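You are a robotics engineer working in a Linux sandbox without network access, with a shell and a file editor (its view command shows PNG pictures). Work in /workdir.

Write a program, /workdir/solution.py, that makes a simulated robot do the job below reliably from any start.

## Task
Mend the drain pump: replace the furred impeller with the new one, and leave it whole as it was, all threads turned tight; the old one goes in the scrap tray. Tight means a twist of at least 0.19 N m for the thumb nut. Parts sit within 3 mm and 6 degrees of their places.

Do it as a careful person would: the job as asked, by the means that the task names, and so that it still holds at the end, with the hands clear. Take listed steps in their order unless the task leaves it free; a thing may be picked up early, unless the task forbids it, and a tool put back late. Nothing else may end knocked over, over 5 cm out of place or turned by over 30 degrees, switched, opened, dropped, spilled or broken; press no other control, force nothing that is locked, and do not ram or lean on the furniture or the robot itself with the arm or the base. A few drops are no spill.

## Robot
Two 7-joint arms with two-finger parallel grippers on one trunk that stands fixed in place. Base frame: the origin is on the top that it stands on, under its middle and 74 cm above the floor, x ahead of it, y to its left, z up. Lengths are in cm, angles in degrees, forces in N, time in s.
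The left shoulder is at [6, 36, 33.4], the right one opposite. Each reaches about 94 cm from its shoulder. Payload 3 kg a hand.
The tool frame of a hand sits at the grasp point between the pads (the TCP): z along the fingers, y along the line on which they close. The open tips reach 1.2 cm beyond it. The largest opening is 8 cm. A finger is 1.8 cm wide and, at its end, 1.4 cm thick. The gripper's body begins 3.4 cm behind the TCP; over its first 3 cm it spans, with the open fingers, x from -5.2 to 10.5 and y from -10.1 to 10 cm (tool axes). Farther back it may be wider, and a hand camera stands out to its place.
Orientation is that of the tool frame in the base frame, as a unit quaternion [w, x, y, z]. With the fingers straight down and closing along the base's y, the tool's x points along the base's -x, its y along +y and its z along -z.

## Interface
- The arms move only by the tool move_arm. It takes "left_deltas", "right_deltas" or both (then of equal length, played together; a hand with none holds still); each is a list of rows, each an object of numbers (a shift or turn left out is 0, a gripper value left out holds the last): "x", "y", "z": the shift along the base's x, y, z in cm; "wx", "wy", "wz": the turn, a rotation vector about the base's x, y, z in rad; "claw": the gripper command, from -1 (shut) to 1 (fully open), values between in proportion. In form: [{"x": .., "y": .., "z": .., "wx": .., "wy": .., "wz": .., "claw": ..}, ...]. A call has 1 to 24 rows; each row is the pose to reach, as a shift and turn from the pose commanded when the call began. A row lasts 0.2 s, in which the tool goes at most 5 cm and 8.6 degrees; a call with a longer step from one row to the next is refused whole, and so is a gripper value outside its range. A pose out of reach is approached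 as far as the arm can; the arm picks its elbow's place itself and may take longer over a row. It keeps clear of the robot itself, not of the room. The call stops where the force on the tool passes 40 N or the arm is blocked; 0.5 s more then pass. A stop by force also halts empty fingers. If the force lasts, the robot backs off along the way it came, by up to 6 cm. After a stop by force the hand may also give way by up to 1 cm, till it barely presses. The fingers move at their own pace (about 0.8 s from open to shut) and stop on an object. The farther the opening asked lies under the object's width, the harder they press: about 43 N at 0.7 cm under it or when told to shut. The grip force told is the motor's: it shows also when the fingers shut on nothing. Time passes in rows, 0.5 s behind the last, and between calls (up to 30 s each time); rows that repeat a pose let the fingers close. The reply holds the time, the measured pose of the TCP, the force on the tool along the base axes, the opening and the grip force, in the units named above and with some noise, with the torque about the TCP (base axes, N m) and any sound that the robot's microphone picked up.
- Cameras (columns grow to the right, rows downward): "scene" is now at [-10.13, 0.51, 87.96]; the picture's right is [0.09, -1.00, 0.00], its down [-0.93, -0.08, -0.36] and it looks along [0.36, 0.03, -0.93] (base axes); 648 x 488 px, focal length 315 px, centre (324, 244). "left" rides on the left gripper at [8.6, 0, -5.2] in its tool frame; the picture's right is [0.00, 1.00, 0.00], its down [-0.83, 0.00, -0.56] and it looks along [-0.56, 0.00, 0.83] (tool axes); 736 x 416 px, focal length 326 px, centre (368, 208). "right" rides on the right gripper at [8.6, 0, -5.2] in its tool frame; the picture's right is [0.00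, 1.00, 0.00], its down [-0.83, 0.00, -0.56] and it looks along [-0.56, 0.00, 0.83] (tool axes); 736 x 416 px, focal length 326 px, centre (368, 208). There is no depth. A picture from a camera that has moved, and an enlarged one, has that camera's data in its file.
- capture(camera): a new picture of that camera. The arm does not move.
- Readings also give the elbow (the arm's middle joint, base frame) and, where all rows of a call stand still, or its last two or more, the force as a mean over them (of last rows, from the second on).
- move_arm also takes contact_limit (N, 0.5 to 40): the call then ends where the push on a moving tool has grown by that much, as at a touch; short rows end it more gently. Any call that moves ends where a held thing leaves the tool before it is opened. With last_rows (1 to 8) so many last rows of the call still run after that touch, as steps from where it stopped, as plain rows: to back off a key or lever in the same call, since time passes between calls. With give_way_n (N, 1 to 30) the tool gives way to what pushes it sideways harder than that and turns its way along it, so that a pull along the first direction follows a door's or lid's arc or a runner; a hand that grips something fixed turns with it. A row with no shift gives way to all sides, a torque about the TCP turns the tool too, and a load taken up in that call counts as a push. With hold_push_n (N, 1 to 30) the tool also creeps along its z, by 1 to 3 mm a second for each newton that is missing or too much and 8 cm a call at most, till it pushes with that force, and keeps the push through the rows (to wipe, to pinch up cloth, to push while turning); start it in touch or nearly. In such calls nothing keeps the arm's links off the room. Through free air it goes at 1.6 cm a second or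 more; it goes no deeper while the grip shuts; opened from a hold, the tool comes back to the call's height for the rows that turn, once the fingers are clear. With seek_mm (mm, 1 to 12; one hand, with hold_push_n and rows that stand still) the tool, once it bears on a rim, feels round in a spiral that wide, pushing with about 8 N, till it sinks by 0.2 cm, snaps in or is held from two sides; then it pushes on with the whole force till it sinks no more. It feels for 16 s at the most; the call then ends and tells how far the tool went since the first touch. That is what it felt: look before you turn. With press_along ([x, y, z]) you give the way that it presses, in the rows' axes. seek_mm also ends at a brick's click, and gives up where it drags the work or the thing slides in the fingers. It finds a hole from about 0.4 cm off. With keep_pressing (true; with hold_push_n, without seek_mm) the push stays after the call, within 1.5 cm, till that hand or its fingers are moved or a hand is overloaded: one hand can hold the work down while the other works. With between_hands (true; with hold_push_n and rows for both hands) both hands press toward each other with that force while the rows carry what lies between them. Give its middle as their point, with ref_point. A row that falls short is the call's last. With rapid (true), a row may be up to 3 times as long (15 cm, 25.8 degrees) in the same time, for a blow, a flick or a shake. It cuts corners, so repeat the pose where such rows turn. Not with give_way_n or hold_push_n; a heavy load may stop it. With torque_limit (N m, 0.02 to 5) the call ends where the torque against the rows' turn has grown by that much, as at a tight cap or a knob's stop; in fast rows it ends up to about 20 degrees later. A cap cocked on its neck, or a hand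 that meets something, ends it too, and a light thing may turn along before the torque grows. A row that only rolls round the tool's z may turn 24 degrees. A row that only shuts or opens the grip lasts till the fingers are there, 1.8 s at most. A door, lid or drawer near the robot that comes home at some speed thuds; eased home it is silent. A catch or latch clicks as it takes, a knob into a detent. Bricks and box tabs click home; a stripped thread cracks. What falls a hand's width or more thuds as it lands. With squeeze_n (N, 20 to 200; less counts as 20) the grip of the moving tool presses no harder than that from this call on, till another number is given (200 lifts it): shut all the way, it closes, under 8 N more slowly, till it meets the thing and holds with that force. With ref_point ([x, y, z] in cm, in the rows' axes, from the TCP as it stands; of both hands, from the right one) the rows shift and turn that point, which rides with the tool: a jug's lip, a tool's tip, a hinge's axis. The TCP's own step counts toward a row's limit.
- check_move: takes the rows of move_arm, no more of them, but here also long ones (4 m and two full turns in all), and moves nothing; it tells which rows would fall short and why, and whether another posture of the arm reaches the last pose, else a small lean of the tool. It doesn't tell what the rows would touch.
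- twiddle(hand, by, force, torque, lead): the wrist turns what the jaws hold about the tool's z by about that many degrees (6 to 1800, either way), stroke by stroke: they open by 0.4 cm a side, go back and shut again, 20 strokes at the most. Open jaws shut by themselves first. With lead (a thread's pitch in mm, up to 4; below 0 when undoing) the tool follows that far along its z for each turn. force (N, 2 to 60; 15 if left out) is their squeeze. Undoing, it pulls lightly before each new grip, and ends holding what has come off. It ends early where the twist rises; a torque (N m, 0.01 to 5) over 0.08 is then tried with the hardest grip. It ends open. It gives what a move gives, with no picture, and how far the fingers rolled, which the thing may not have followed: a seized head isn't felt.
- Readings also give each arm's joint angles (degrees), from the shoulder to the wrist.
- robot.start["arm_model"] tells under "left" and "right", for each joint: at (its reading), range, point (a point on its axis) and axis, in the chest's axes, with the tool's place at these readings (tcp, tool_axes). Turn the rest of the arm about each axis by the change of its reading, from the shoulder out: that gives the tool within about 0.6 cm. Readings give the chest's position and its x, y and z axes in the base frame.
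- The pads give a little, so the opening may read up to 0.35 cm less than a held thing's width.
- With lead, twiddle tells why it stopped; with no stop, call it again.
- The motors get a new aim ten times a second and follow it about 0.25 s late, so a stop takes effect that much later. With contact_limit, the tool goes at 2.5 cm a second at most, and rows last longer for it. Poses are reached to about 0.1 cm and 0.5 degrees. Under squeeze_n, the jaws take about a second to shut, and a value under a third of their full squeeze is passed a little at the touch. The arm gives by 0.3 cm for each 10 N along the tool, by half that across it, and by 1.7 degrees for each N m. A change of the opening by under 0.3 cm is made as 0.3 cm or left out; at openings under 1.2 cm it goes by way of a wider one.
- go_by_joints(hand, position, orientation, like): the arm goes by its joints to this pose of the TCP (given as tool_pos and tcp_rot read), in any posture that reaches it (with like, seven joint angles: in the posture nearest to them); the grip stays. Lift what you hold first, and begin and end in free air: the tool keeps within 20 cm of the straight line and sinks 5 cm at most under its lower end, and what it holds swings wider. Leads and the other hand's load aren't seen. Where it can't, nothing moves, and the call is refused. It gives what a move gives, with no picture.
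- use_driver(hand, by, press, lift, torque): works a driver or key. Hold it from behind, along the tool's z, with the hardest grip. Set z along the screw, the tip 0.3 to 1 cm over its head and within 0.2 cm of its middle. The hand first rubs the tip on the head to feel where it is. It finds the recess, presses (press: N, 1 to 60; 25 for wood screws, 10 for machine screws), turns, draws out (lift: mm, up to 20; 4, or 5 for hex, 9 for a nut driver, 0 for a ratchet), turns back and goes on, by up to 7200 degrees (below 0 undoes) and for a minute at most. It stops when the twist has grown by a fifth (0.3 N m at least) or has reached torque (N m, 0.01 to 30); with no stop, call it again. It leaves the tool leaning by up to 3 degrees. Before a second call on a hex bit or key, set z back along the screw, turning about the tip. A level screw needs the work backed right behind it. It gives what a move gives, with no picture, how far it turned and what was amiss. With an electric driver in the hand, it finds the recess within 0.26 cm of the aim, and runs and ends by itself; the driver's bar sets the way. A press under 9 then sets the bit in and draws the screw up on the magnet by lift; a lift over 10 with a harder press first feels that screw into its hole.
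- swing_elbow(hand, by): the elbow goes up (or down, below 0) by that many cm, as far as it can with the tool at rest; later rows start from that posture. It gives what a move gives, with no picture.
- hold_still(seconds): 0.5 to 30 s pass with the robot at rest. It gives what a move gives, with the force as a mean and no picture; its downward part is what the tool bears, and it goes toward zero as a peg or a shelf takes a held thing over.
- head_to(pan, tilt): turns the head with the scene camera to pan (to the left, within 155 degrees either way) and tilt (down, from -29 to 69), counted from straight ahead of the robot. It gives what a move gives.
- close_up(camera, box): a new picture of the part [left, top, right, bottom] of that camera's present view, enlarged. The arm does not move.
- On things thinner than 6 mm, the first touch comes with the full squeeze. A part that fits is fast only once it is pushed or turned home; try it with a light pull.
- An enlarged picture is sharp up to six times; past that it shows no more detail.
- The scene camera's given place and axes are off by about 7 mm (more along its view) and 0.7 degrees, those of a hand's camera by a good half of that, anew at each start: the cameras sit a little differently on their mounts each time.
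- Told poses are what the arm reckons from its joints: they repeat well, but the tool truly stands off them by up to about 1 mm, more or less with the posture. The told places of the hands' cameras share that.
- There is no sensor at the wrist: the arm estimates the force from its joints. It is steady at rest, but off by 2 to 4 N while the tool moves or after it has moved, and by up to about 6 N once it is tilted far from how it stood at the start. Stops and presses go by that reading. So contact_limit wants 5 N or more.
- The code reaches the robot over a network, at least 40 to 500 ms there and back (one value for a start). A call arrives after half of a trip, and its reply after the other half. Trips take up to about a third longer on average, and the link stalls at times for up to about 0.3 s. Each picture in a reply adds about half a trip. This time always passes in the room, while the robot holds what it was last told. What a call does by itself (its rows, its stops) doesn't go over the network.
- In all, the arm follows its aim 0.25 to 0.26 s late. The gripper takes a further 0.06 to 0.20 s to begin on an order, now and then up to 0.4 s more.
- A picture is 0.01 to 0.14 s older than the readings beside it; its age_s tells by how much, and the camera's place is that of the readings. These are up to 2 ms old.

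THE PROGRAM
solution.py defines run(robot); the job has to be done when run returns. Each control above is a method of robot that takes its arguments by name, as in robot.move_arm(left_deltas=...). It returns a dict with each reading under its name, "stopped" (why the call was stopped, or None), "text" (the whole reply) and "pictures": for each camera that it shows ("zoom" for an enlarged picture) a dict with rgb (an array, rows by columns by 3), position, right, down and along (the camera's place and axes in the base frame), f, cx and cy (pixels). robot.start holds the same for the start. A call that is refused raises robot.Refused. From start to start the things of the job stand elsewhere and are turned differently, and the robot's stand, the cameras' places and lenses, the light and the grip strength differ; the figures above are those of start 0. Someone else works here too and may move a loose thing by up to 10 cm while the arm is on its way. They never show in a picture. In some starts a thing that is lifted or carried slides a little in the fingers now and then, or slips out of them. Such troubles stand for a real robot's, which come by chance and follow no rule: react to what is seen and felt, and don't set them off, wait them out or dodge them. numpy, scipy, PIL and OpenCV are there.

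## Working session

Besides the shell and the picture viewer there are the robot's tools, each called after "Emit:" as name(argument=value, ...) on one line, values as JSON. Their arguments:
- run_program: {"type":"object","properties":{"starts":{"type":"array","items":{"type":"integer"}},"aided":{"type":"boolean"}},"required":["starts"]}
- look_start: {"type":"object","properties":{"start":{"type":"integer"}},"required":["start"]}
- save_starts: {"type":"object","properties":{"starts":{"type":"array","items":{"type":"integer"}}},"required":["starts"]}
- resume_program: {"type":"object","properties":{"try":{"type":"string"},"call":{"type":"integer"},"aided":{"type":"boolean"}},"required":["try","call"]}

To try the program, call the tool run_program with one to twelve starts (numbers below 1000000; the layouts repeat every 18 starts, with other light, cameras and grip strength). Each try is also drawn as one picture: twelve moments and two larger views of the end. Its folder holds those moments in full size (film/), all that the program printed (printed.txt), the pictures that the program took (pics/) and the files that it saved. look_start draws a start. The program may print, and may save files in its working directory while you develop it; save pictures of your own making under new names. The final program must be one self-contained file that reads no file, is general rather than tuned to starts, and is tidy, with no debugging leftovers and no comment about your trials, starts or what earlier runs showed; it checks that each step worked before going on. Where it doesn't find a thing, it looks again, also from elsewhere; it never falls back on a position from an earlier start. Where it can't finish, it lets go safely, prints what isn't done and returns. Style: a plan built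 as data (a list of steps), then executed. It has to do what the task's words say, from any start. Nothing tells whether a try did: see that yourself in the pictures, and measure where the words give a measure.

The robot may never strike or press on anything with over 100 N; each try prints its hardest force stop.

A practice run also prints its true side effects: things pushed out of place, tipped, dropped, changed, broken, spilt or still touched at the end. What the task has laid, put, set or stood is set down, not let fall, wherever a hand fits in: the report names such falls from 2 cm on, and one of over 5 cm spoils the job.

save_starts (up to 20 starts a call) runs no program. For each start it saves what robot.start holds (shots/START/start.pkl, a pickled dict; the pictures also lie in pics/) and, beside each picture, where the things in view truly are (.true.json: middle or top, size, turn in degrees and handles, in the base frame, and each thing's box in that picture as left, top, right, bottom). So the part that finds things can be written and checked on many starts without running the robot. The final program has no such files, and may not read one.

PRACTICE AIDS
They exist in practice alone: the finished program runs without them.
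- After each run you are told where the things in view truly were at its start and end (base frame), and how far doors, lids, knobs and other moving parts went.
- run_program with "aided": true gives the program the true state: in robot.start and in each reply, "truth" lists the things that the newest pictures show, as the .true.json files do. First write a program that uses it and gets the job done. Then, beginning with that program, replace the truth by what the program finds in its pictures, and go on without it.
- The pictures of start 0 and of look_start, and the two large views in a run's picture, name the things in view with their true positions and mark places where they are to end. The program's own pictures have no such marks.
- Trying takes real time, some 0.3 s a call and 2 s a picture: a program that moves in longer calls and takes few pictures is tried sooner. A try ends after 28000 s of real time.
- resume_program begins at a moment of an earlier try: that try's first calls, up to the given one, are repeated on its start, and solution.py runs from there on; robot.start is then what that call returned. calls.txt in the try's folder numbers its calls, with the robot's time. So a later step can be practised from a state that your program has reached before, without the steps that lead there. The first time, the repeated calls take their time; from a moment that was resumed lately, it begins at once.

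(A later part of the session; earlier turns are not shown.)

View /workdir/runs/002_start1/pics/000_scene.png

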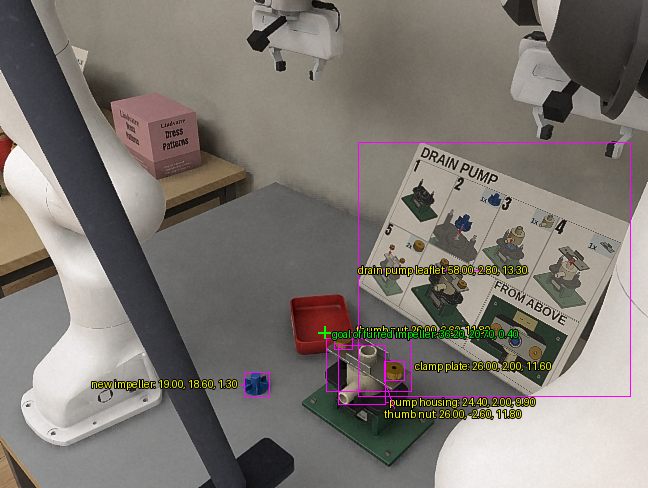

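```bash
cd /workdir; mkdir -p my; python3 -c "
import pickle,numpy as np
from PIL import Image,ImageDraw
for k in range(3):
    M=Image.new('RGB',(648*3,488*2))
    for j in range(6):
        i=k*6+j
        s=pickle.load(open(f'shots/{i}/start.pkl','rb'))
        p=s['pictures']['scene']
        im=Image.fromarray(p['rgb']); ImageDraw.Draw(im).text((5,5),str(i),fill=(255,255,0),font_size=24)
        M.paste(im,((j%3)*648,(j//3)*488))
        print(i,p['position'],p['along'],p['f'],p['rgb'].shape,s.get('head pan, tilt'),'L',s['left_tool_pos'],'R',s['right_tool_pos'], s['pictures']['left']['f'], s['chest position'], s['arm_model']['left']['point'][0], s['arm_model']['right']['point'][0], list(s['pictures']))
    M.save(f'my/m{k}.png')
"
```

```text
0 [-10.13   0.51  87.96] [ 0.3615  0.0316 -0.9318] 314.7 (488, 648, 3) [5.0, 68.7] L [43.39, 30.32, 40.21] R [69.46, -36.05, 39.01] 326.2 [-0.0, -0.0, 33.42] [6.0, 36.0, 0.0] [6.0, -36.0, 0.0] ['scene', 'right', 'left']
1 [-25.52 -37.78  69.75] [ 0.6228  0.5903 -0.5134] 613.1 (488, 648, 3) None L [54.44, 43.79, 38.7] R [53.23, -10.43, 39.76] 326.2 [-0.01, -0.01, 33.4] [6.0, 36.0, 0.0] [6.0, -36.0, 0.0] ['scene', 'right', 'left']
2 [ 65.37 -88.16  72.15] [-0.3006  0.7481 -0.5916] 615.0 (488, 648, 3) None L [48.18, -5.49, 37.66] R [35.86, -47.13, 33.17] 326.2 [0.0, -0.01, 33.43] [6.0, 36.0, 0.0] [6.0, -36.0, 0.0] ['scene', 'right', 'left']
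3 [ -5.8  -25.88  88.71] [ 0.4453  0.5028 -0.7409] 624.4 (488, 648, 3) None L [48.29, 44.77, 36.71] R [48.5, -1.95, 35.3] 326.2 [-0.01, -0.0, 33.39] [6.0, 36.0, 0.0] [6.0, -36.0, 0.0] ['scene', 'right', 'left']
4 [ 20.56 -64.21  77.43] [ 0.1134  0.7212 -0.6834] 654.1 (488, 648, 3) None L [44.87, 28.1, 34.7] R [51.58, -12.21, 30.27] 326.2 [-0.0, 0.02, 33.4] [6.0, 36.0, 0.0] [6.0, -36.0, 0.0] ['scene', 'right', 'left']
5 [ 61.41  75.07 103.34] [-0.3555 -0.59   -0.725 ] 670.4 (488, 648, 3) None L [54.4, 13.14, 37.94] R [43.31, -21.9, 34.72] 326.2 [0.0, -0.02, 33.38] [6.0, 36.0, 0.0] [6.0, -36.0, 0.0] ['scene', 'right', 'left']
6 [ 11.54 -73.49  73.17] [ 0.2685  0.7708 -0.5777] 568.0 (488, 648, 3) None L [55.99, 40.94, 37.53] R [53.7, -7.92, 38.21] 326.2 [-0.01, -0.01, 33.4] [6.0, 36.0, 0.0] [6.0, -36.0, 0.0] ['scene', 'right', 'left']
7 [-11.01 -35.3   63.19] [ 0.4618  0.7167 -0.5226] 656.3 (488, 648, 3) None L [39.13, 53.78, 36.14] R [62.58, 1.69, 35.8] 326.2 [-0.01, 0.0, 33.4] [6.0, 36.0, 0.0] [6.0, -36.0, 0.0] ['scene', 'right', 'left']
8 [-18.91 -34.41  82.9 ] [ 0.5549  0.5422 -0.631 ] 670.4 (488, 648, 3) None L [47.53, 44.4, 36.66] R [58.3, -1.57, 34.85] 326.2 [0.02, -0.01, 33.4] [6.0, 36.0, 0.0] [6.0, -36.0, 0.0] ['scene', 'right', 'left']
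9 [ 21.49 -45.8   71.24] [ 0.1614  0.7121 -0.6833] 670.4 (488, 648, 3) None L [43.8, 36.34, 35.67] R [48.5, -1.22, 30.49] 326.2 [0.01, 0.01, 33.41] [6.0, 36.0, 0.0] [6.0, -36.0, 0.0] ['scene', 'right', 'left']
10 [-38.41 -46.14 103.77] [ 0.4966  0.5307 -0.6868] 670.4 (488, 648, 3) None L [47.13, 27.51, 33.46] R [55.53, -7.21, 31.54] 326.2 [-0.0, -0.01, 33.4] [6.0, 36.0, 0.0] [6.0, -36.0, 0.0] ['scene', 'right', 'left']
11 [-16.77 -29.62  72.6 ] [ 0.6211  0.5325 -0.5751] 670.4 (488, 648, 3) None L [39.55, 39.82, 40.68] R [62.15, -2.7, 33.49] 326.2 [-0.01, 0.01, 33.4] [6.0, 36.0, 0.0] [6.0, -36.0, 0.0] ['scene', 'right', 'left']
12 [ -5.36 -29.33  93.85] [ 0.3514  0.5152 -0.7817] 669.9 (488, 648, 3) None L [51.31, 35.84, 33.71] R [61.53, -13.15, 39.01] 326.2 [-0.01, -0.01, 33.41] [6.0, 36.0, 0.0] [6.0, -36.0, 0.0] ['scene', 'right', 'left']
13 [-24.48 -36.39  65.37] [ 0.6754  0.5307 -0.512 ] 670.4 (488, 648, 3) None L [58.32, 31.29, 34.38] R [51.83, -13.09, 32.99] 326.2 [-0.01, -0.01, 33.41] [6.0, 36.0, 0.0] [6.0, -36.0, 0.0] ['scene', 'right', 'left']
14 [  7.06  19.69 106.48] [ 0.176   0.0113 -0.9843] 580.8 (488, 648, 3) None L [45.88, 49.09, 30.07] R [51.98, 5.25, 37.62] 326.2 [-0.01, 0.0, 33.41] [6.0, 36.0, 0.0] [6.0, -36.0, 0.0] ['scene', 'right', 'left']
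15 [ -3.97 -91.17  79.72] [ 0.2219  0.8389 -0.4969] 670.4 (488, 648, 3) None L [42.38, 30.05, 38.79] R [56.72, -2.89, 37.1] 326.2 [-0.0, 0.01, 33.41] [6.0, 36.0, 0.0] [6.0, -36.0, 0.0] ['scene', 'right', 'left']
16 [ -3.7    5.31 107.4 ] [ 0.2521 -0.0609 -0.9658] 517.7 (488, 648, 3) None L [45.07, 49.81, 32.31] R [61.45, 0.34, 30.13] 326.2 [-0.0, 0.0, 33.39] [6.0, 36.0, 0.0] [6.0, -36.0, 0.0] ['scene', 'right', 'left']
17 [ 11.97 -10.1  102.54] [ 0.3029  0.1838 -0.9351] 496.8 (488, 648, 3) None L [55.15, 34.3, 36.92] R [58.28, -9.27, 33.36] 326.2 [0.01, -0.0, 33.4] [6.0, 36.0, 0.0] [6.0, -36.0, 0.0] ['scene', 'right', 'left']
```

View /workdir/my/m0.png

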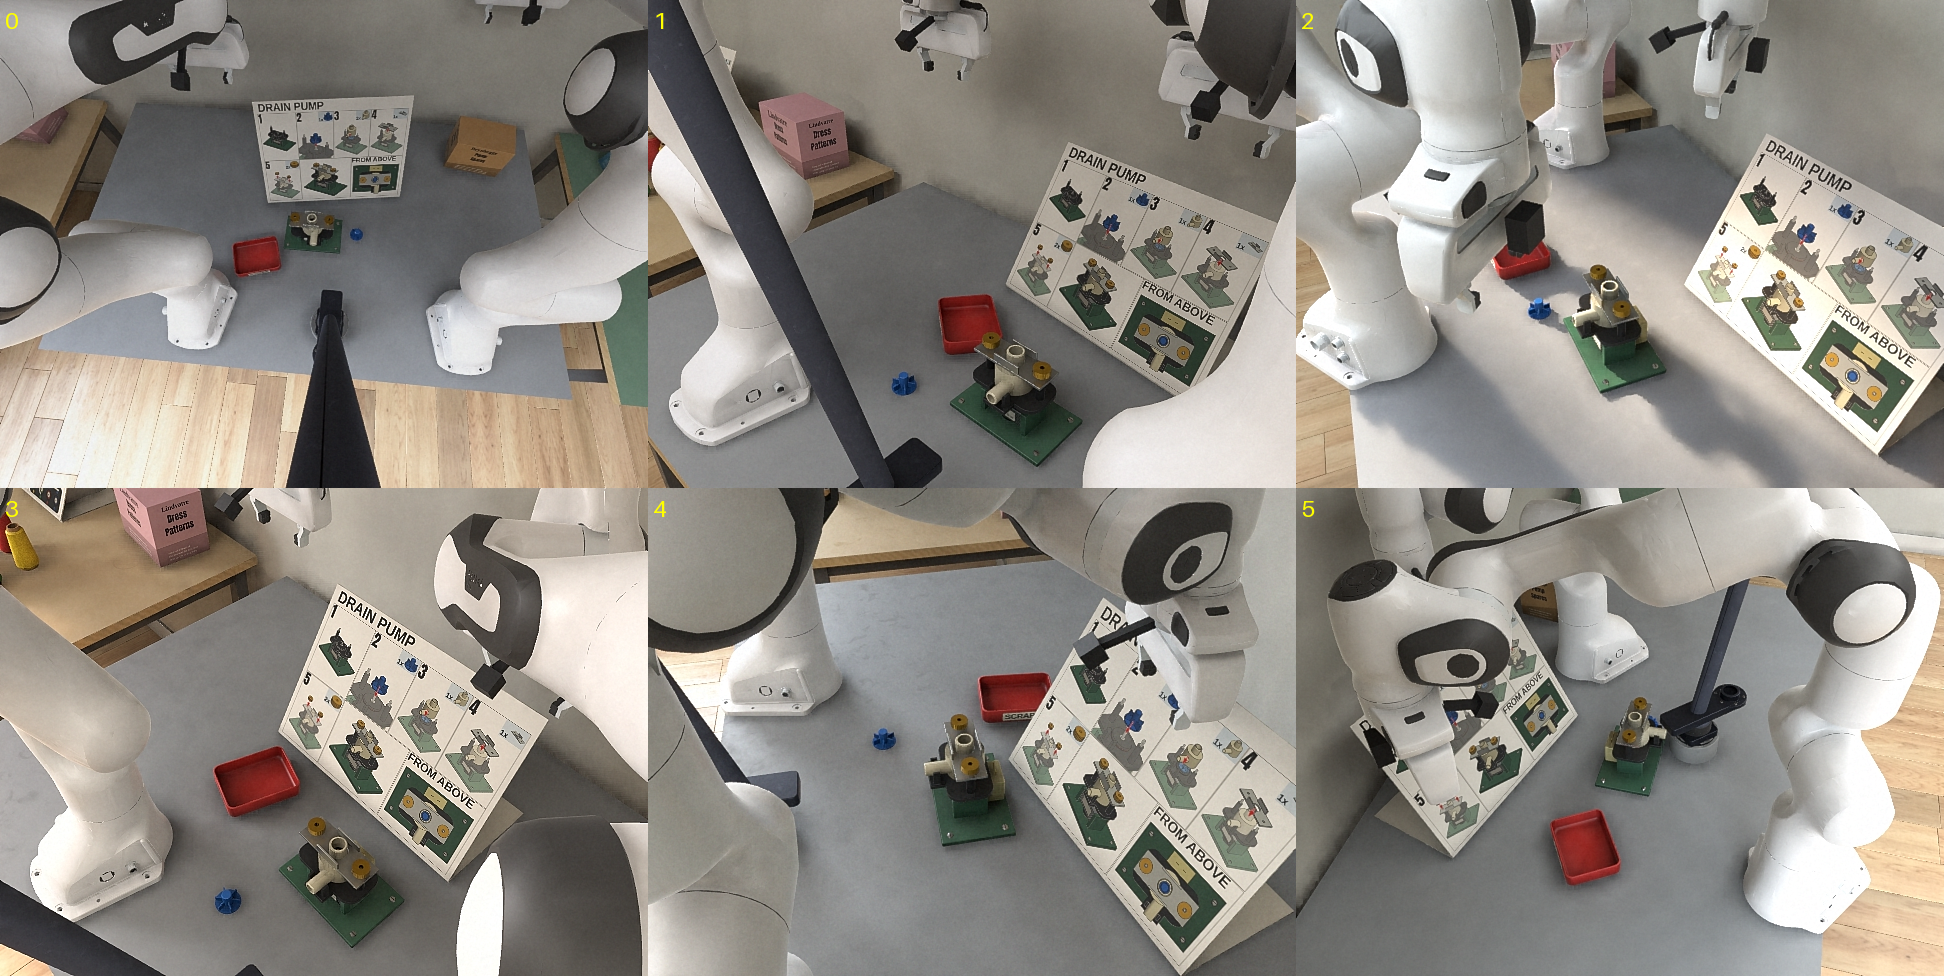

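View /workdir/my/m1.png

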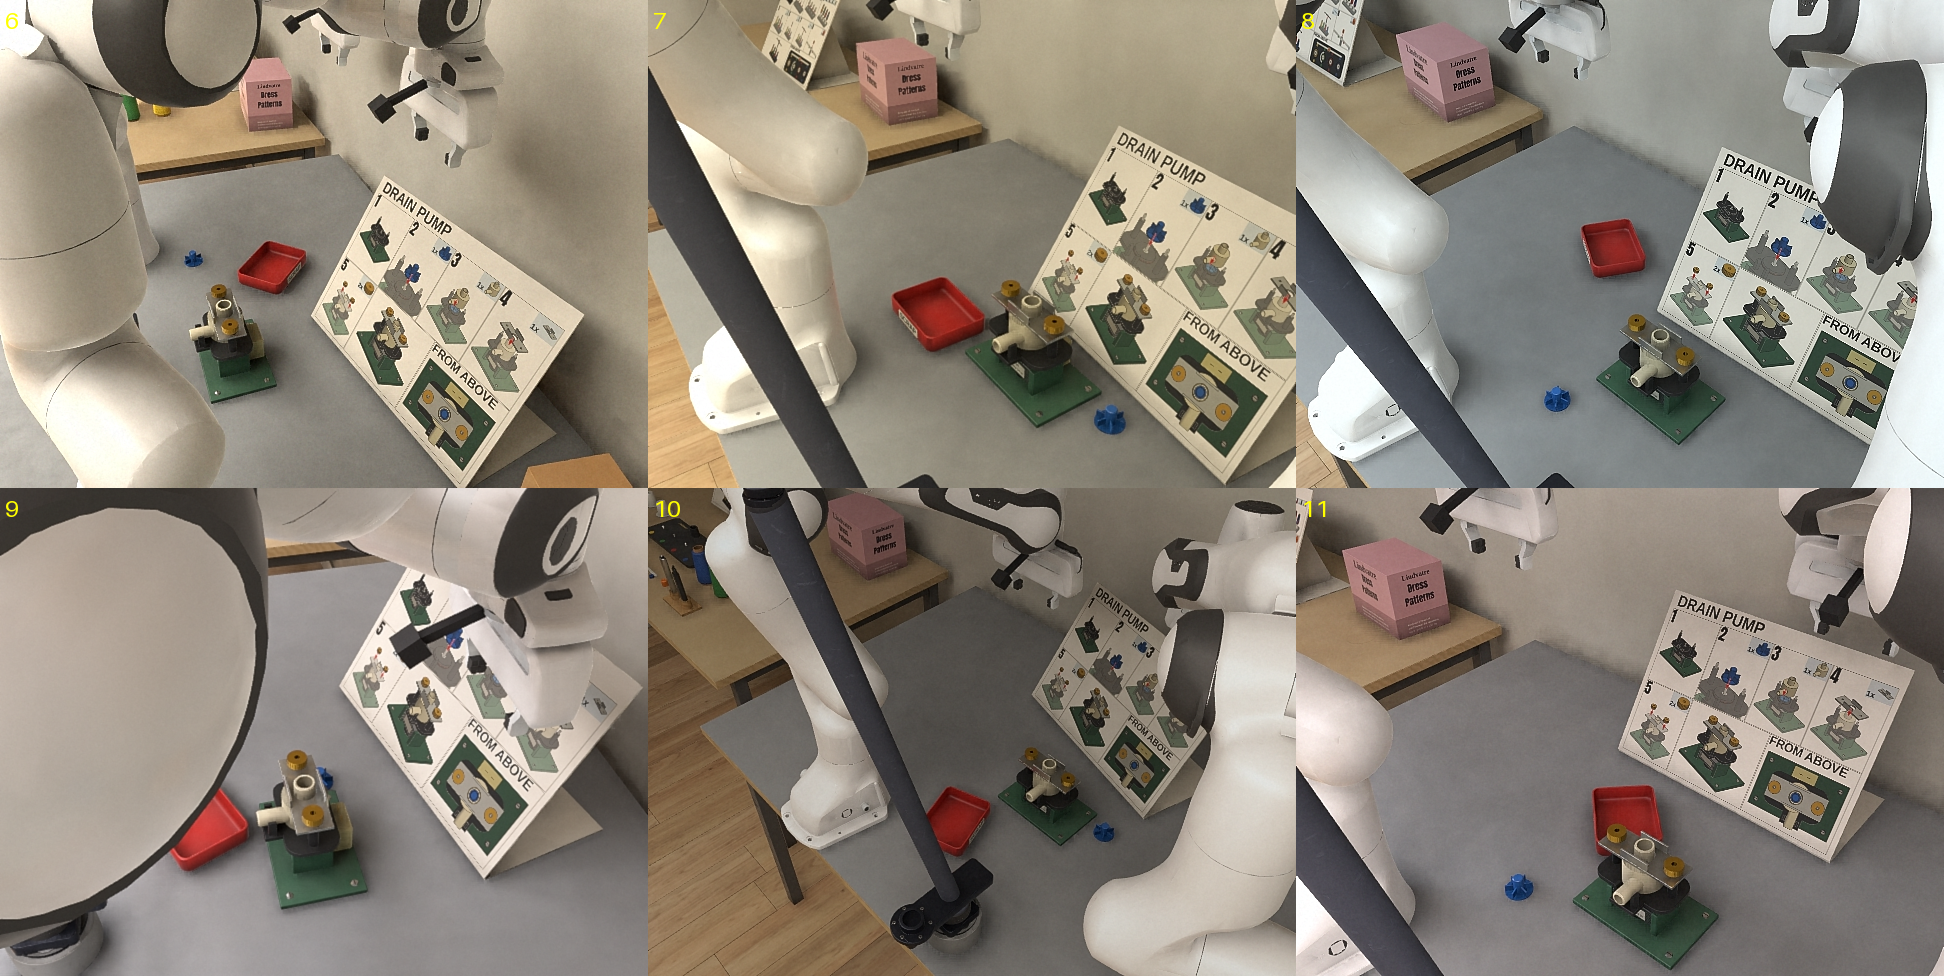

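View /workdir/my/m2.png

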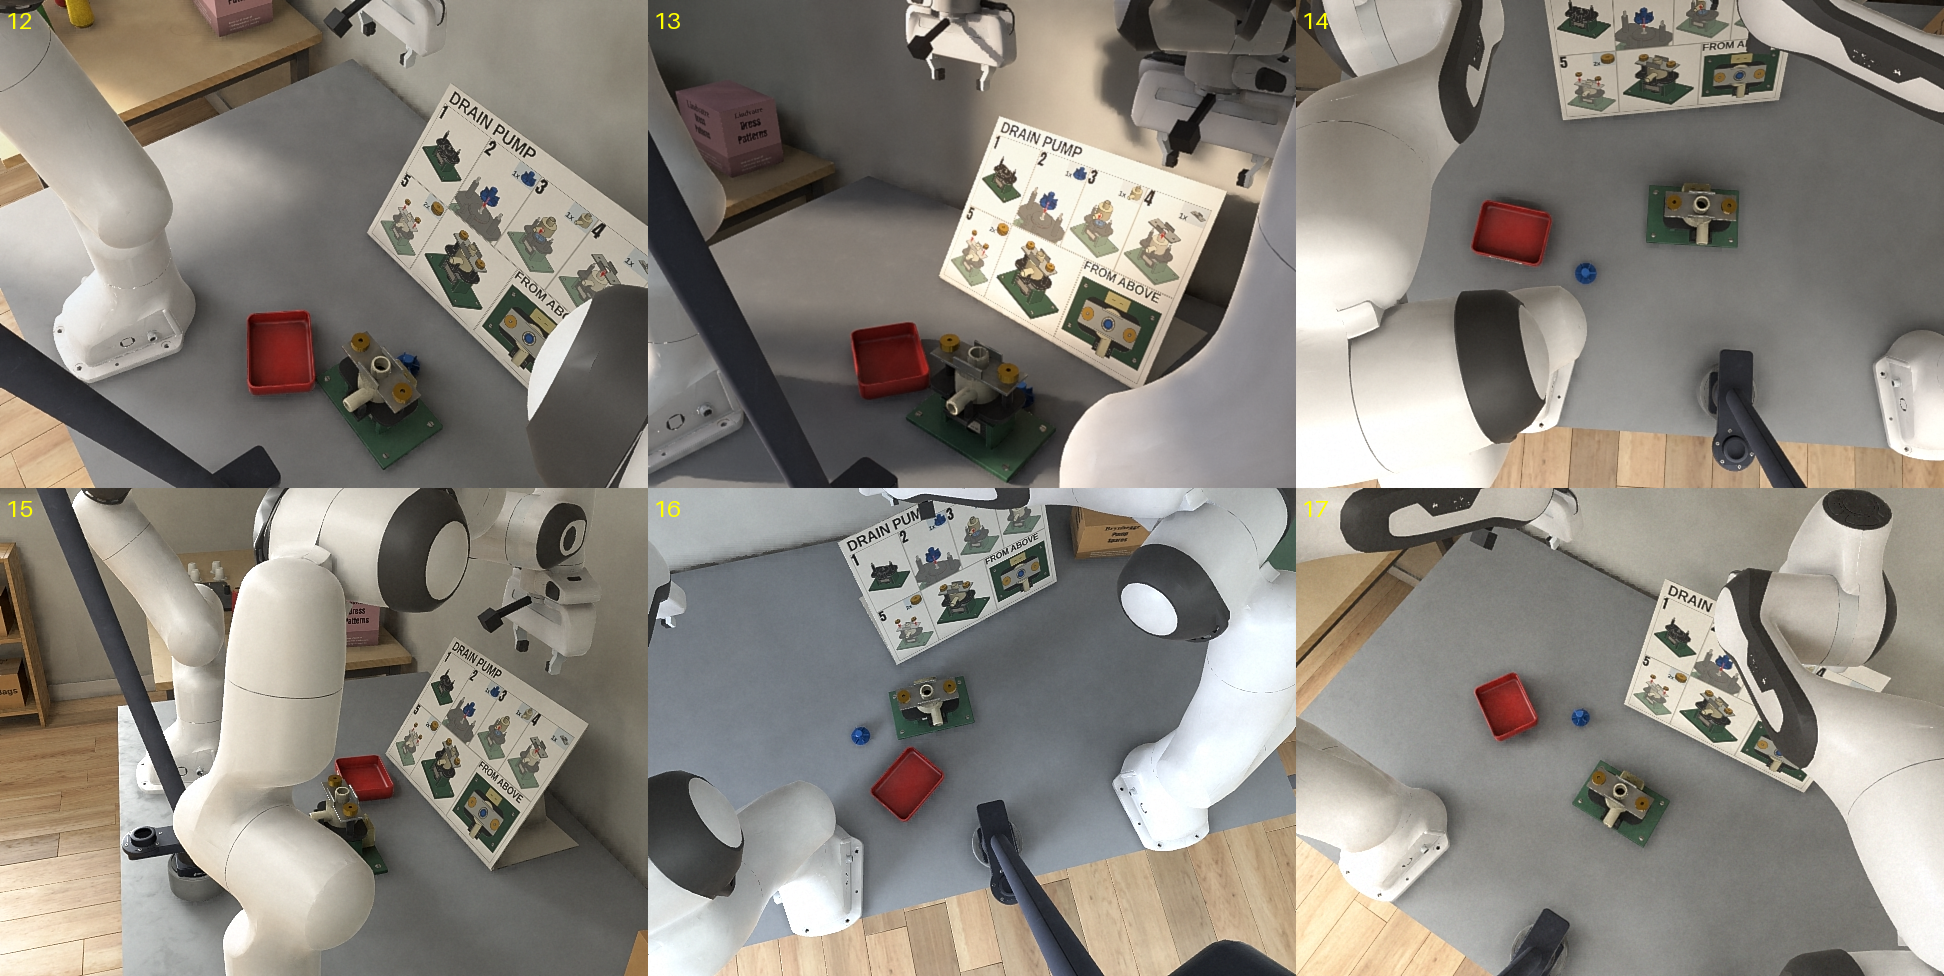

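```bash
cd /workdir; cat > my/lib0.py <<'EOF'
import numpy as np, pickle, math
from scipy.spatial.transform import Rotation as Rot
from PIL import Image

def q2R(q): return Rot.from_quat([q[1],q[2],q[3],q[0]]).as_matrix()
def R2q(R):
    x,y,z,w=Rot.from_matrix(R).as_quat(); return [float(w),float(x),float(y),float(z)]
def Rz(d): return Rot.from_euler('z',d,degrees=True).as_matrix()
def Ry(d): return Rot.from_euler('y',d,degrees=True).as_matrix()
def Rx(d): return Rot.from_euler('x',d,degrees=True).as_matrix()
DOWN=np.diag([-1.,1,-1])
def down(yaw): return Rz(yaw)@DOWN

class Arm:
    def __init__(s,robot,hand):
        s.r=robot; s.h=hand; s.last=robot.start; s.sync(); s.n=0
    def sync(s):
        s.p=np.array(s.last[s.h+'_tool_pos'],float); s.R=q2R(s.last[s.h+'_tcp_rot'])
    def pos(s): return np.array(s.last[s.h+'_tool_pos'],float)
    def rot(s): return q2R(s.last[s.h+'_tcp_rot'])
    def rows(s,rows,**kw):
        s.last=s.r.move_arm(**{s.h+'_deltas':rows},**kw); return s.last
    def go(s,p=None,R=None,claw=None,step=4.0,astep=8.0,hold=0,**kw):
        p=s.p if p is None else np.array(p,float); R=s.R if R is None else R
        while True:
            d=p-s.p; w=Rot.from_matrix(R@s.R.T).as_rotvec()
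            n=max(1,math.ceil(np.linalg.norm(d)/step),math.ceil(np.degrees(np.linalg.norm(w))/astep))
            m=min(n,24-hold); rows=[]
            for i in range(1,m+1):
                f=i/n; row=dict(x=d[0]*f,y=d[1]*f,z=d[2]*f,wx=w[0]*f,wy=w[1]*f,wz=w[2]*f)
                row={k:float(v) for k,v in row.items()}
                if claw is not None: row['claw']=claw
                rows.append(row)
            if m==n: rows+= [dict(rows[-1])]*hold
            o=s.rows(rows,**kw)
            if o['stopped']:
                print('STOPPED',o['stopped']); s.sync(); return o
            s.p=s.p+d*m/n; s.R=Rot.from_rotvec(w*m/n).as_matrix()@s.R
            if m==n: return o
    def snap(s,name,box=None,cam=None):
        cam=cam or s.h
        o=s.r.capture(camera=cam) if box is None else s.r.close_up(camera=cam,box=list(box))
        pic=o['pictures'][cam if box is None else 'zoom']
        Image.fromarray(pic['rgb']).save(name+'.png')
        pickle.dump({'pic':pic,'p':o[s.h+'_tool_pos'],'q':o[s.h+'_tcp_rot'],'truth':o.get('truth')},open(name+'.pkl','wb'))
        return pic
def project(pic,P):
    d=np.asarray(P,float)-pic['position']; z=d@pic['along']
    return np.stack([pic['cx']+pic['f']*(d@pic['right'])/z,pic['cy']+pic['f']*(d@pic['down'])/z],-1)
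def zoom_at(arm,name,P,half,cam=None):
    cam=cam or arm.h
    pic=arm.r.capture(camera=cam)['pictures'][cam]
    u,v=project(pic,P); h=half*pic['f']/np.linalg.norm(np.array(P)-pic['position'])
    H,W=pic['rgb'].shape[:2]
    return arm.snap(name,[int(max(0,u-h)),int(max(0,v-h)),int(min(W,u+h)),int(min(H,v+h))],cam)
def things(o):
    t=o['truth']; t=t['things'] if isinstance(t,dict) else t
    return t
EOF
cat my/lib0.py > solution.py; cat >> solution.py <<'EOF'

def run(robot):
    print(robot.start['truth'])
    L=Arm(robot,'left')
    L.snap('leaf_scene',[358,140,640,400],'scene')
    c=np.array([26,2,11.6])
    o=L.go([26,30,36]); print(o['text']); print(o.keys(), o['pictures'].keys())
    L.go([26,2,22],down(0))
    L.snap('a0'); zoom_at(L,'a0z',c-[0,0,2],8)
    L.go([19,18.6,12],down(0)) if False else None
    L.go([26,18,22],down(0))
    L.go([21,18.6,5],down(0))
    L.snap('i0'); zoom_at(L,'i0z',[19,18.6,1.3],2.6)
    L.go([27,18.6,8],down(0))
    L.snap('i1'); zoom_at(L,'i1z',[19,18.6,1.3],2.6)
    L.go([26,18,22],down(0))
    L.go([26,10,16],down(-90))
    L.snap('a1'); zoom_at(L,'a1z',c-[0,0,2],8)
    L.go([26,10,30],down(-90))
    L.go([32,2,30],down(0))
    L.go([36,2,22],Ry(-25)@down(0))
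    L.snap('leaf');
    L.snap('leaf1',[0,0,368,208]);L.snap('leaf2',[368,0,736,208]);L.snap('leaf3',[0,150,368,358]);L.snap('leaf4',[368,150,736,358])
    print(L.last['text'])
EOF
```

```text
(no output)
```

Emit:
run_program(starts=[1], aided=true)

```text
start 1: the program crashed; ended at 0 s after 1 calls; force stops 0; side effects: none; picture: runs/003_start1/film.png
truly, at the start (base frame, cm): new impeller middle [19.0, 18.6, 1.3], turned -126.0 degrees; pump housing middle [24.4, 2.0, 9.9], turned -90.0 degrees; clamp plate middle [26.0, 2.0, 11.6], turned -90.0 degrees; thumb nut middle [26.0, 6.6, 11.8], turned -90.0 degrees; thumb nut middle [26.0, -2.6, 11.8], turned -90.0 degrees; scrap tray top [36.2, 20.7, 0.4], turned -129.0 degrees; drain pump leaflet middle [58.0, 2.8, 13.3], turned -97.0 degrees
truly, at the end (base frame, cm): new impeller middle [19.0, 18.6, 1.3], turned -126.0 degrees; pump housing middle [24.4, 2.0, 9.9], turned -90.0 degrees; clamp plate middle [26.0, 2.0, 11.6], turned -90.0 degrees; thumb nut middle [26.0, 6.6, 11.8], turned -90.0 degrees; thumb nut middle [26.0, -2.6, 11.8], turned -90.0 degrees; scrap tray top [36.2, 20.7, 0.4], turned -129.0 degrees; drain pump leaflet middle [58.0, 2.8, 13.3], turned -97.0 degrees
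[{'name': 'new impeller', 'centre': [19.0, 18.6, 1.3], 'size': [3.9, 3.9, 2.5], 'yaw': -126.0, 'tilt': 0, 'foot_top_z': [0.0, 2.5]}, {'name': 'pump housing', 'centre': [24.4, 2.0, 9.9], 'size': [5.6, 8.8, 5.8], 'yaw': -90.0, 'tilt': 0, 'foot_top_z': [7.0, 12.8]}, {'name': 'clamp plate', 'centre': [26.0, 2.0, 11.6], 'size': [12.0, 4.4, 1.7], 'yaw': -90.0, 'tilt': 0, 'foot_top_z': [10.7, 12.4]}, {'name': 'thumb nut', 'centre': [26.0, 6.6, 11.8], 'size': [2.4, 2.4, 1.4], 'yaw': -90.0, 'tilt': 0, 'foot_top_z': [11.1, 12.5]}, {'name': 'thumb nut', 'centre': [26.0, -2.6, 11.8], 'size': [2.4, 2.4, 1.4], 'yaw': -90.0, 'tilt': 0, 'foot_top_z': [11.1, 12.5]}, {'name': 'scrap tray', 'top': [36.2, 20.7, 0.4], 'size': [11.2, 8.2], 'yaw': -129.0}, {'name': 'drain pump leaflet', 'centre': [58.0, 2.8, 13.3], 'size': [42.0, 19.3, 26.5], 'yaw': -97.0, 'tilt': 0, 'foot_top_z': [0.0, 26.5]}]
Traceback (most recent call last):
  File "solution.py", line 63, in run
    L.snap('leaf_scene',[358,140,640,400],'scene')
    ~~~~~~^^^^^^^^^^^^^^^^^^^^^^^^^^^^^^^^^^^^^^^^
  File "solution.py", line 45, in snap
    pickle.dump({'pic':pic,'p':o[s.h+'_tool_pos'],'q':o[s.h+'_tcp_rot'],'truth':o.get('truth')},open(name+'.pkl','wb'))
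                               ~^^^^^^^^^^^^^^^^^
KeyError: 'left_tool_pos'
```

```bash
cd /workdir; sed -i "s/'p':o\[s.h+'_tool_pos'\],'q':o\[s.h+'_tcp_rot'\]/'p':s.last[s.h+'_tool_pos'],'q':s.last[s.h+'_tcp_rot'],'text':o['text']/" my/lib0.py solution.py; ls -R runs/003_start1; cat runs/003_start1/calls.txt
```

```text
runs/003_start1:
calls.txt
film
film.png
leaf_scene.png
pics
printed.txt
solution.py

runs/003_start1/film:
00_0s.png
01_0s.png
02_0s.png
03_0s.png
04_0s.png
05_0s.png
06_0s.png
07_0s.png
08_0s.png
09_0s.png
10_0s.png
11_0s.png

runs/003_start1/pics:
000_left.json
000_left.png
000_right.json
000_right.png
000_scene.json
000_scene.png
001_zoom.json
001_zoom.png
1 0.1 s close_up
```

Emit:
run_program(starts=[1], aided=true)

```text
start 1: the program crashed; ended at 11 s after 15 calls; force stops 0; side effects: none; picture: runs/004_start1/film.png
truly, at the start (base frame, cm): new impeller middle [19.0, 18.6, 1.3], turned -126.0 degrees; pump housing middle [24.4, 2.0, 9.9], turned -90.0 degrees; clamp plate middle [26.0, 2.0, 11.6], turned -90.0 degrees; thumb nut middle [26.0, 6.6, 11.8], turned -90.0 degrees; thumb nut middle [26.0, -2.6, 11.8], turned -90.0 degrees; scrap tray top [36.2, 20.7, 0.4], turned -129.0 degrees; drain pump leaflet middle [58.0, 2.8, 13.3], turned -97.0 degrees
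truly, at the end (base frame, cm): new impeller middle [19.0, 18.6, 1.3], turned -126.0 degrees; pump housing middle [24.4, 2.0, 9.9], turned -90.0 degrees; clamp plate middle [26.0, 2.0, 11.6], turned -90.0 degrees; thumb nut middle [26.0, 6.6, 11.8], turned -90.0 degrees; thumb nut middle [26.0, -2.6, 11.8], turned -90.0 degrees; scrap tray top [36.2, 20.7, 0.4], turned -129.0 degrees; scrap tray middle [36.2, 20.7, 1.5], turned -129.0 degrees; drain pump leaflet middle [58.0, 2.8, 13.3], turned -97.0 degrees
y', 'top': [36.2, 20.7, 0.4], 'size': [11.2, 8.2], 'yaw': -129.0}, {'name': 'drain pump leaflet', 'centre': [58.0, 2.8, 13.3], 'size': [42.0, 19.3, 26.5], 'yaw': -97.0, 'tilt': 0, 'foot_top_z': [0.0, 26.5]}]
time: 2.6
left_tool_pos: [25.99, 30.03, 35.97]
left_tcp_rot: [0.002, 0.0, 1.0, 0.001]
left_contact_force: [3.0, 0.1, -1.2]
left_ft_torque: [-0.03, 0.27, 0.03]
left_width: 7.99
left_gripper_force: 0.0
left_joint angles: [2.7, -71.4, 10.3, 165.1, 9.7, 85.9, 5.3]
left_elbow: [-21.39, 35.8, 51.2]
right_tool_pos: [53.22, -10.42, 39.75]
right_tcp_rot: [0.0, 0.0, 1.0, 0.0]
right_contact_force: [-0.4, -0.4, 0.1]
right_ft_torque: [0.01, -0.03, 0.02]
right_width: 7.99
right_gripper_force: 0.0
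right_joint angles: [23.7, -4.2, 4.6, 113.7, 0.4, 70.4, 28.2]
right_elbow: [11.11, -32.99, 65.5]
left joints allow a turn about the tool's z of: [280.0, -150.0]
chest position: [-0.02, -0.01, 33.4]
chest axes: [[1.0, 0.0001, 0.0], [-0.0001, 1.0, 0.0], [0.0, 0.0, 1.0]]
dict_keys(['stopped', 'text', 'time', 'left_tool_pos', 'left_tcp_rot', 'left_contact_force', 'left_ft_torque', 'left_width', 'left_gripper_force', 'left_joint angles', 'left_elbow', 'right_tool_pos', 'right_tcp_rot', 'right_contact_force', 'right_ft_torque', 'right_width', 'right_gripper_force', 'right_joint angles', 'right_elbow', "left joints allow a turn about the tool's z of", 'chest position', 'chest axes', 'truth', 'pictures']) dict_keys([])
Traceback (most recent call last):
  File "solution.py", line 73, in run
    L.snap('i1'); zoom_at(L,'i1z',[19,18.6,1.3],2.6)
                  ~~~~~~~^^^^^^^^^^^^^^^^^^^^^^^^^^^
  File "solution.py", line 55, in zoom_at
    return arm.snap(name,[int(max(0,u-h)),int(max(0,v-h)),int(min(W,u+h)),int(min(H,v+h))],cam)
           ~~~~~~~~^^^^^^^^^^^^^^^^^^^^^^^^^^^^^^^^^^^^^^^^^^^^^^^^^^^^^^^^^^^^^^^^^^^^^^^^^^^^
  File "solution.py", line 42, in snap
    o=s.r.capture(camera=cam) if box is None else s.r.close_up(camera=cam,box=list(box))
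                                                  ~~~~~~~~~~~~^^^^^^^^^^^^^^^^^^^^^^^^^^
Refused: -39 is not a number from 0 to 416
```

View /workdir/runs/004_start1/leaf_scene.png

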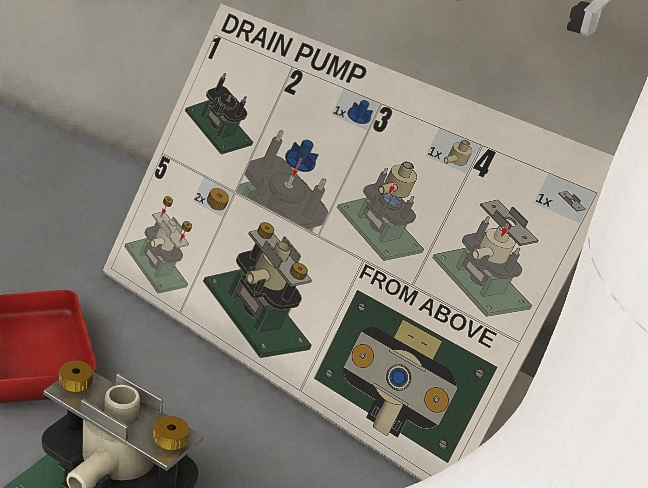

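View /workdir/runs/004_start1/a0.png

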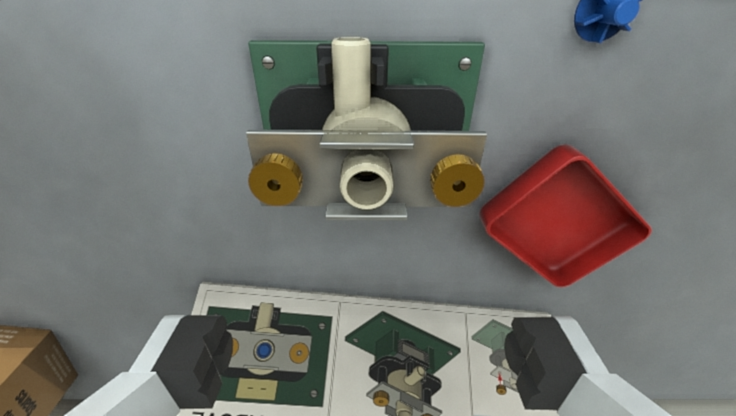

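View /workdir/runs/004_start1/a0z.png

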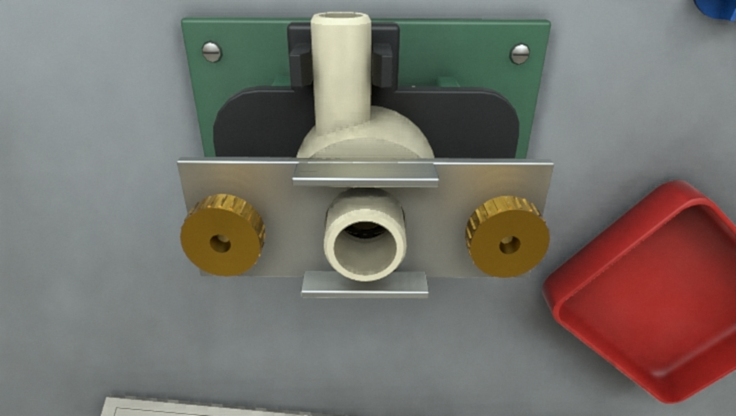

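View /workdir/runs/004_start1/i0z.png

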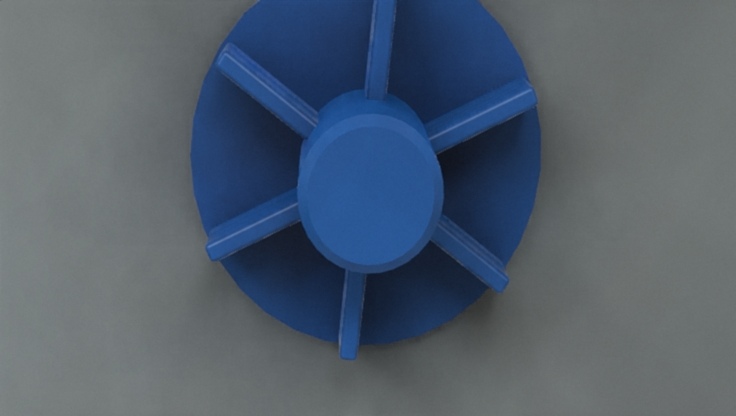

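View /workdir/runs/004_start1/film.png

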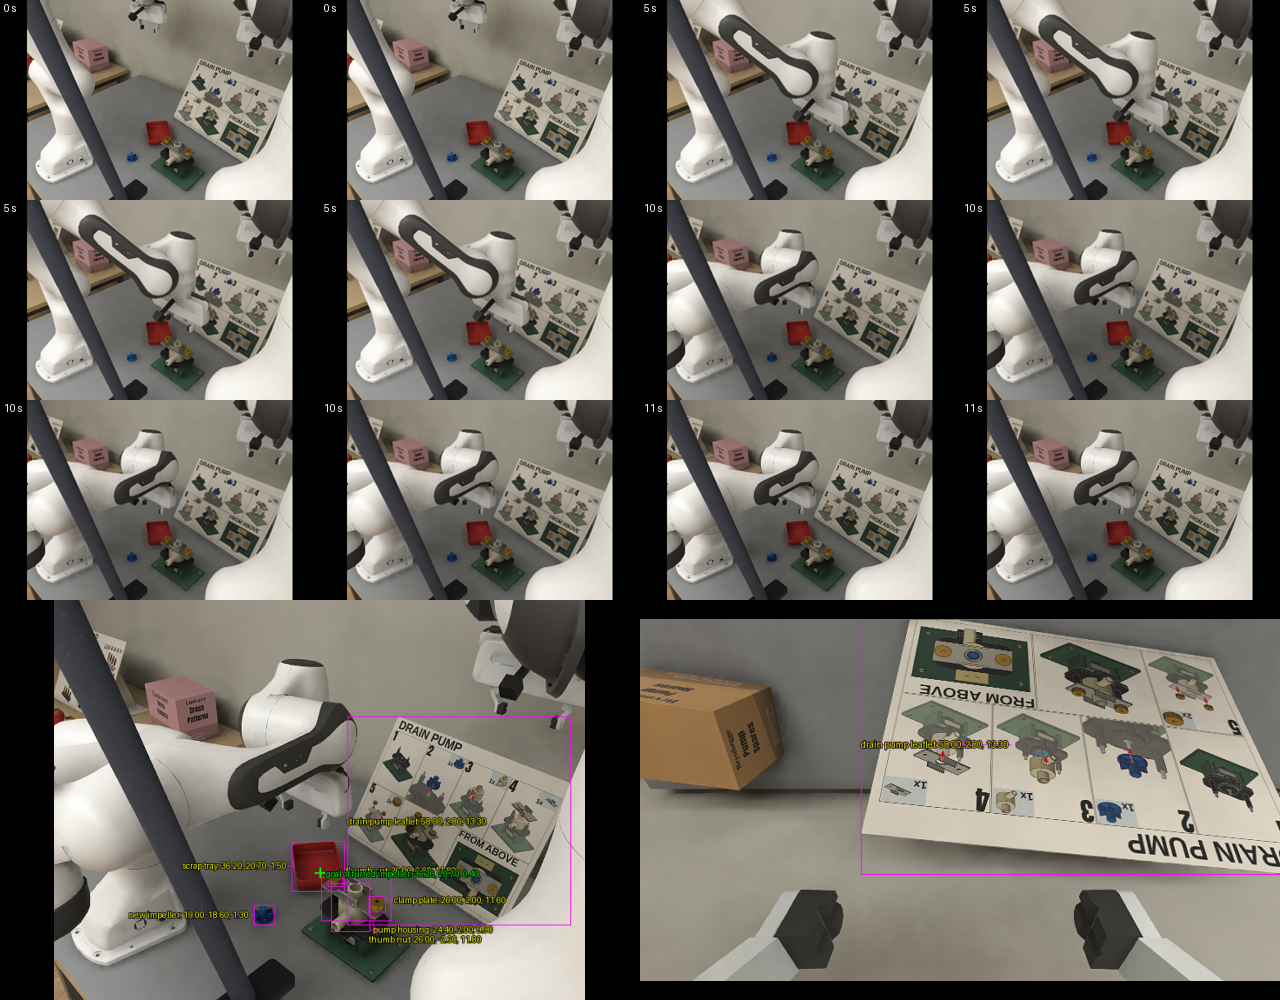

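```bash
cd /workdir; cat my/lib0.py > solution.py; cat >> solution.py <<'EOF'

def run(robot):
    L=Arm(robot,'left'); R=Arm(robot,'right')
    R.go([45,-40,40])
    c=np.array([26,2,11.6])
    L.go([30,20,36])
    L.go([26,10,18],down(-90))
    L.snap('a1'); zoom_at(L,'a1z',c-[0,0,2],6)
    L.go([26,16,14],down(-90))
    L.snap('a2'); zoom_at(L,'a2z',c-[0,0,2],6)
    L.go([26,10,30],down(-90))
    L.go([32,2,30],down(0))
    L.go([40,2,24],Ry(-25)@down(0))
    pic=L.snap('leaf');
    for i,b in enumerate([[100,0,368,150],[368,0,636,150],[100,130,368,280],[368,130,636,280]]): L.snap('leaf%d'%i,b)
    L.go([42,10,24],Ry(-25)@down(0))
    pic=L.snap('leafb');
    for i,b in enumerate([[100,0,368,150],[368,0,636,150],[100,130,368,280],[368,130,636,280]]): L.snap('leafb%d'%i,b)
    L.go([32,2,30],down(0))
    L.go([26,2,20],down(0))
    L.go([20,2,17],down(0))
    L.snap('a3'); zoom_at(L,'a3z',c-[0,0,2],6)
    print(L.last['text'])
EOF
```

```text
(no output)
```

Emit:
run_program(starts=[1], aided=true)

```text
start 1: the program ran to its end; ended at 25 s after 30 calls; force stops 0; side effects: none; picture: runs/005_start1/film.png
truly, at the start (base frame, cm): new impeller middle [19.0, 18.6, 1.3], turned -126.0 degrees; pump housing middle [24.4, 2.0, 9.9], turned -90.0 degrees; clamp plate middle [26.0, 2.0, 11.6], turned -90.0 degrees; thumb nut middle [26.0, 6.6, 11.8], turned -90.0 degrees; thumb nut middle [26.0, -2.6, 11.8], turned -90.0 degrees; scrap tray top [36.2, 20.7, 0.4], turned -129.0 degrees; drain pump leaflet middle [58.0, 2.8, 13.3], turned -97.0 degrees
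truly, at the end (base frame, cm): new impeller middle [19.0, 18.6, 1.3], turned -126.0 degrees; pump housing middle [24.4, 2.0, 9.9], turned -90.0 degrees; clamp plate middle [26.0, 2.0, 11.6], turned -90.0 degrees; thumb nut middle [26.0, 6.6, 11.8], turned -90.0 degrees; thumb nut middle [26.0, -2.6, 11.8], turned -90.0 degrees; scrap tray top [36.2, 20.7, 0.4], turned -129.0 degrees; scrap tray middle [36.2, 20.7, 1.5], turned -129.0 degrees; pump spares box middle [59.0, -48.0, 6.0], turned -99.0 degrees; drain pump leaflet middle [58.0, 2.8, 13.3], turned -97.0 degrees
time: 24.4
left_tool_pos: [19.99, 2.01, 17.02]
left_tcp_rot: [0.002, 0.0, 1.0, 0.001]
left_contact_force: [2.3, -1.2, -1.4]
left_ft_torque: [0.16, 0.23, -0.02]
left_width: 7.99
left_gripper_force: 0.1
left_joint angles: [-5.6, -57.5, 80.8, 155.6, 67.4, 64.2, 21.3]
left_elbow: [-19.0, 25.31, 51.49]
right_tool_pos: [44.93, -40.02, 39.94]
right_tcp_rot: [0.0, 0.0, 1.0, 0.0]
right_contact_force: [1.3, 0.1, -0.1]
right_ft_torque: [0.13, 0.05, 0.0]
right_width: 7.99
right_gripper_force: 0.1
right_joint angles: [9.6, -31.0, -13.1, 138.3, -7.0, 72.1, 0.5]
right_elbow: [-2.91, -39.38, 64.61]
left joints allow a turn about the tool's z of: [260.0, -20.0]
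chest position: [-0.01, -0.01, 33.4]
chest axes: [[1.0, 0.0, 0.0], [0.0, 1.0, 0.0], [0.0, 0.0, 1.0]]
```

```bash
cd /workdir; cat > my/mont.py <<'EOF'
import sys
from PIL import Image, ImageDraw
import os
out=sys.argv[1]; cols=int(sys.argv[2]); fs=sys.argv[3:]
rot=os.environ.get('ROT'); sc=float(os.environ.get('SC',1))
ims=[Image.open(f).convert('RGB') for f in fs]
if rot: ims=[i.rotate(180) for i in ims]
if sc!=1: ims=[i.resize((int(i.width*sc),int(i.height*sc)),Image.LANCZOS) for i in ims]
w=max(i.width for i in ims); h=max(i.height for i in ims)
M=Image.new('RGB',(w*cols,h*((len(ims)+cols-1)//cols)))
for k,(i,f) in enumerate(zip(ims,fs)):
    ImageDraw.Draw(i).text((3,3),'/'.join(f.split('/')[-2:]),fill=(255,255,0),font_size=14)
    M.paste(i,((k%cols)*w,(k//cols)*h))
M.save(out)
EOF
d=runs/005_start1; ROT=1 python3 my/mont.py my/v.png 2 $d/leaf.png $d/leafb.png $d/leaf0.png $d/leaf1.png $d/leaf2.png $d/leaf3.png $d/leafb1.png $d/leafb3.png;  python3 my/mont.py my/v2.png 2 $d/a1.png $d/a1z.png $d/a2.png $d/a2z.png $d/a3.png $d/a3z.png
```

```text
(no output)
```

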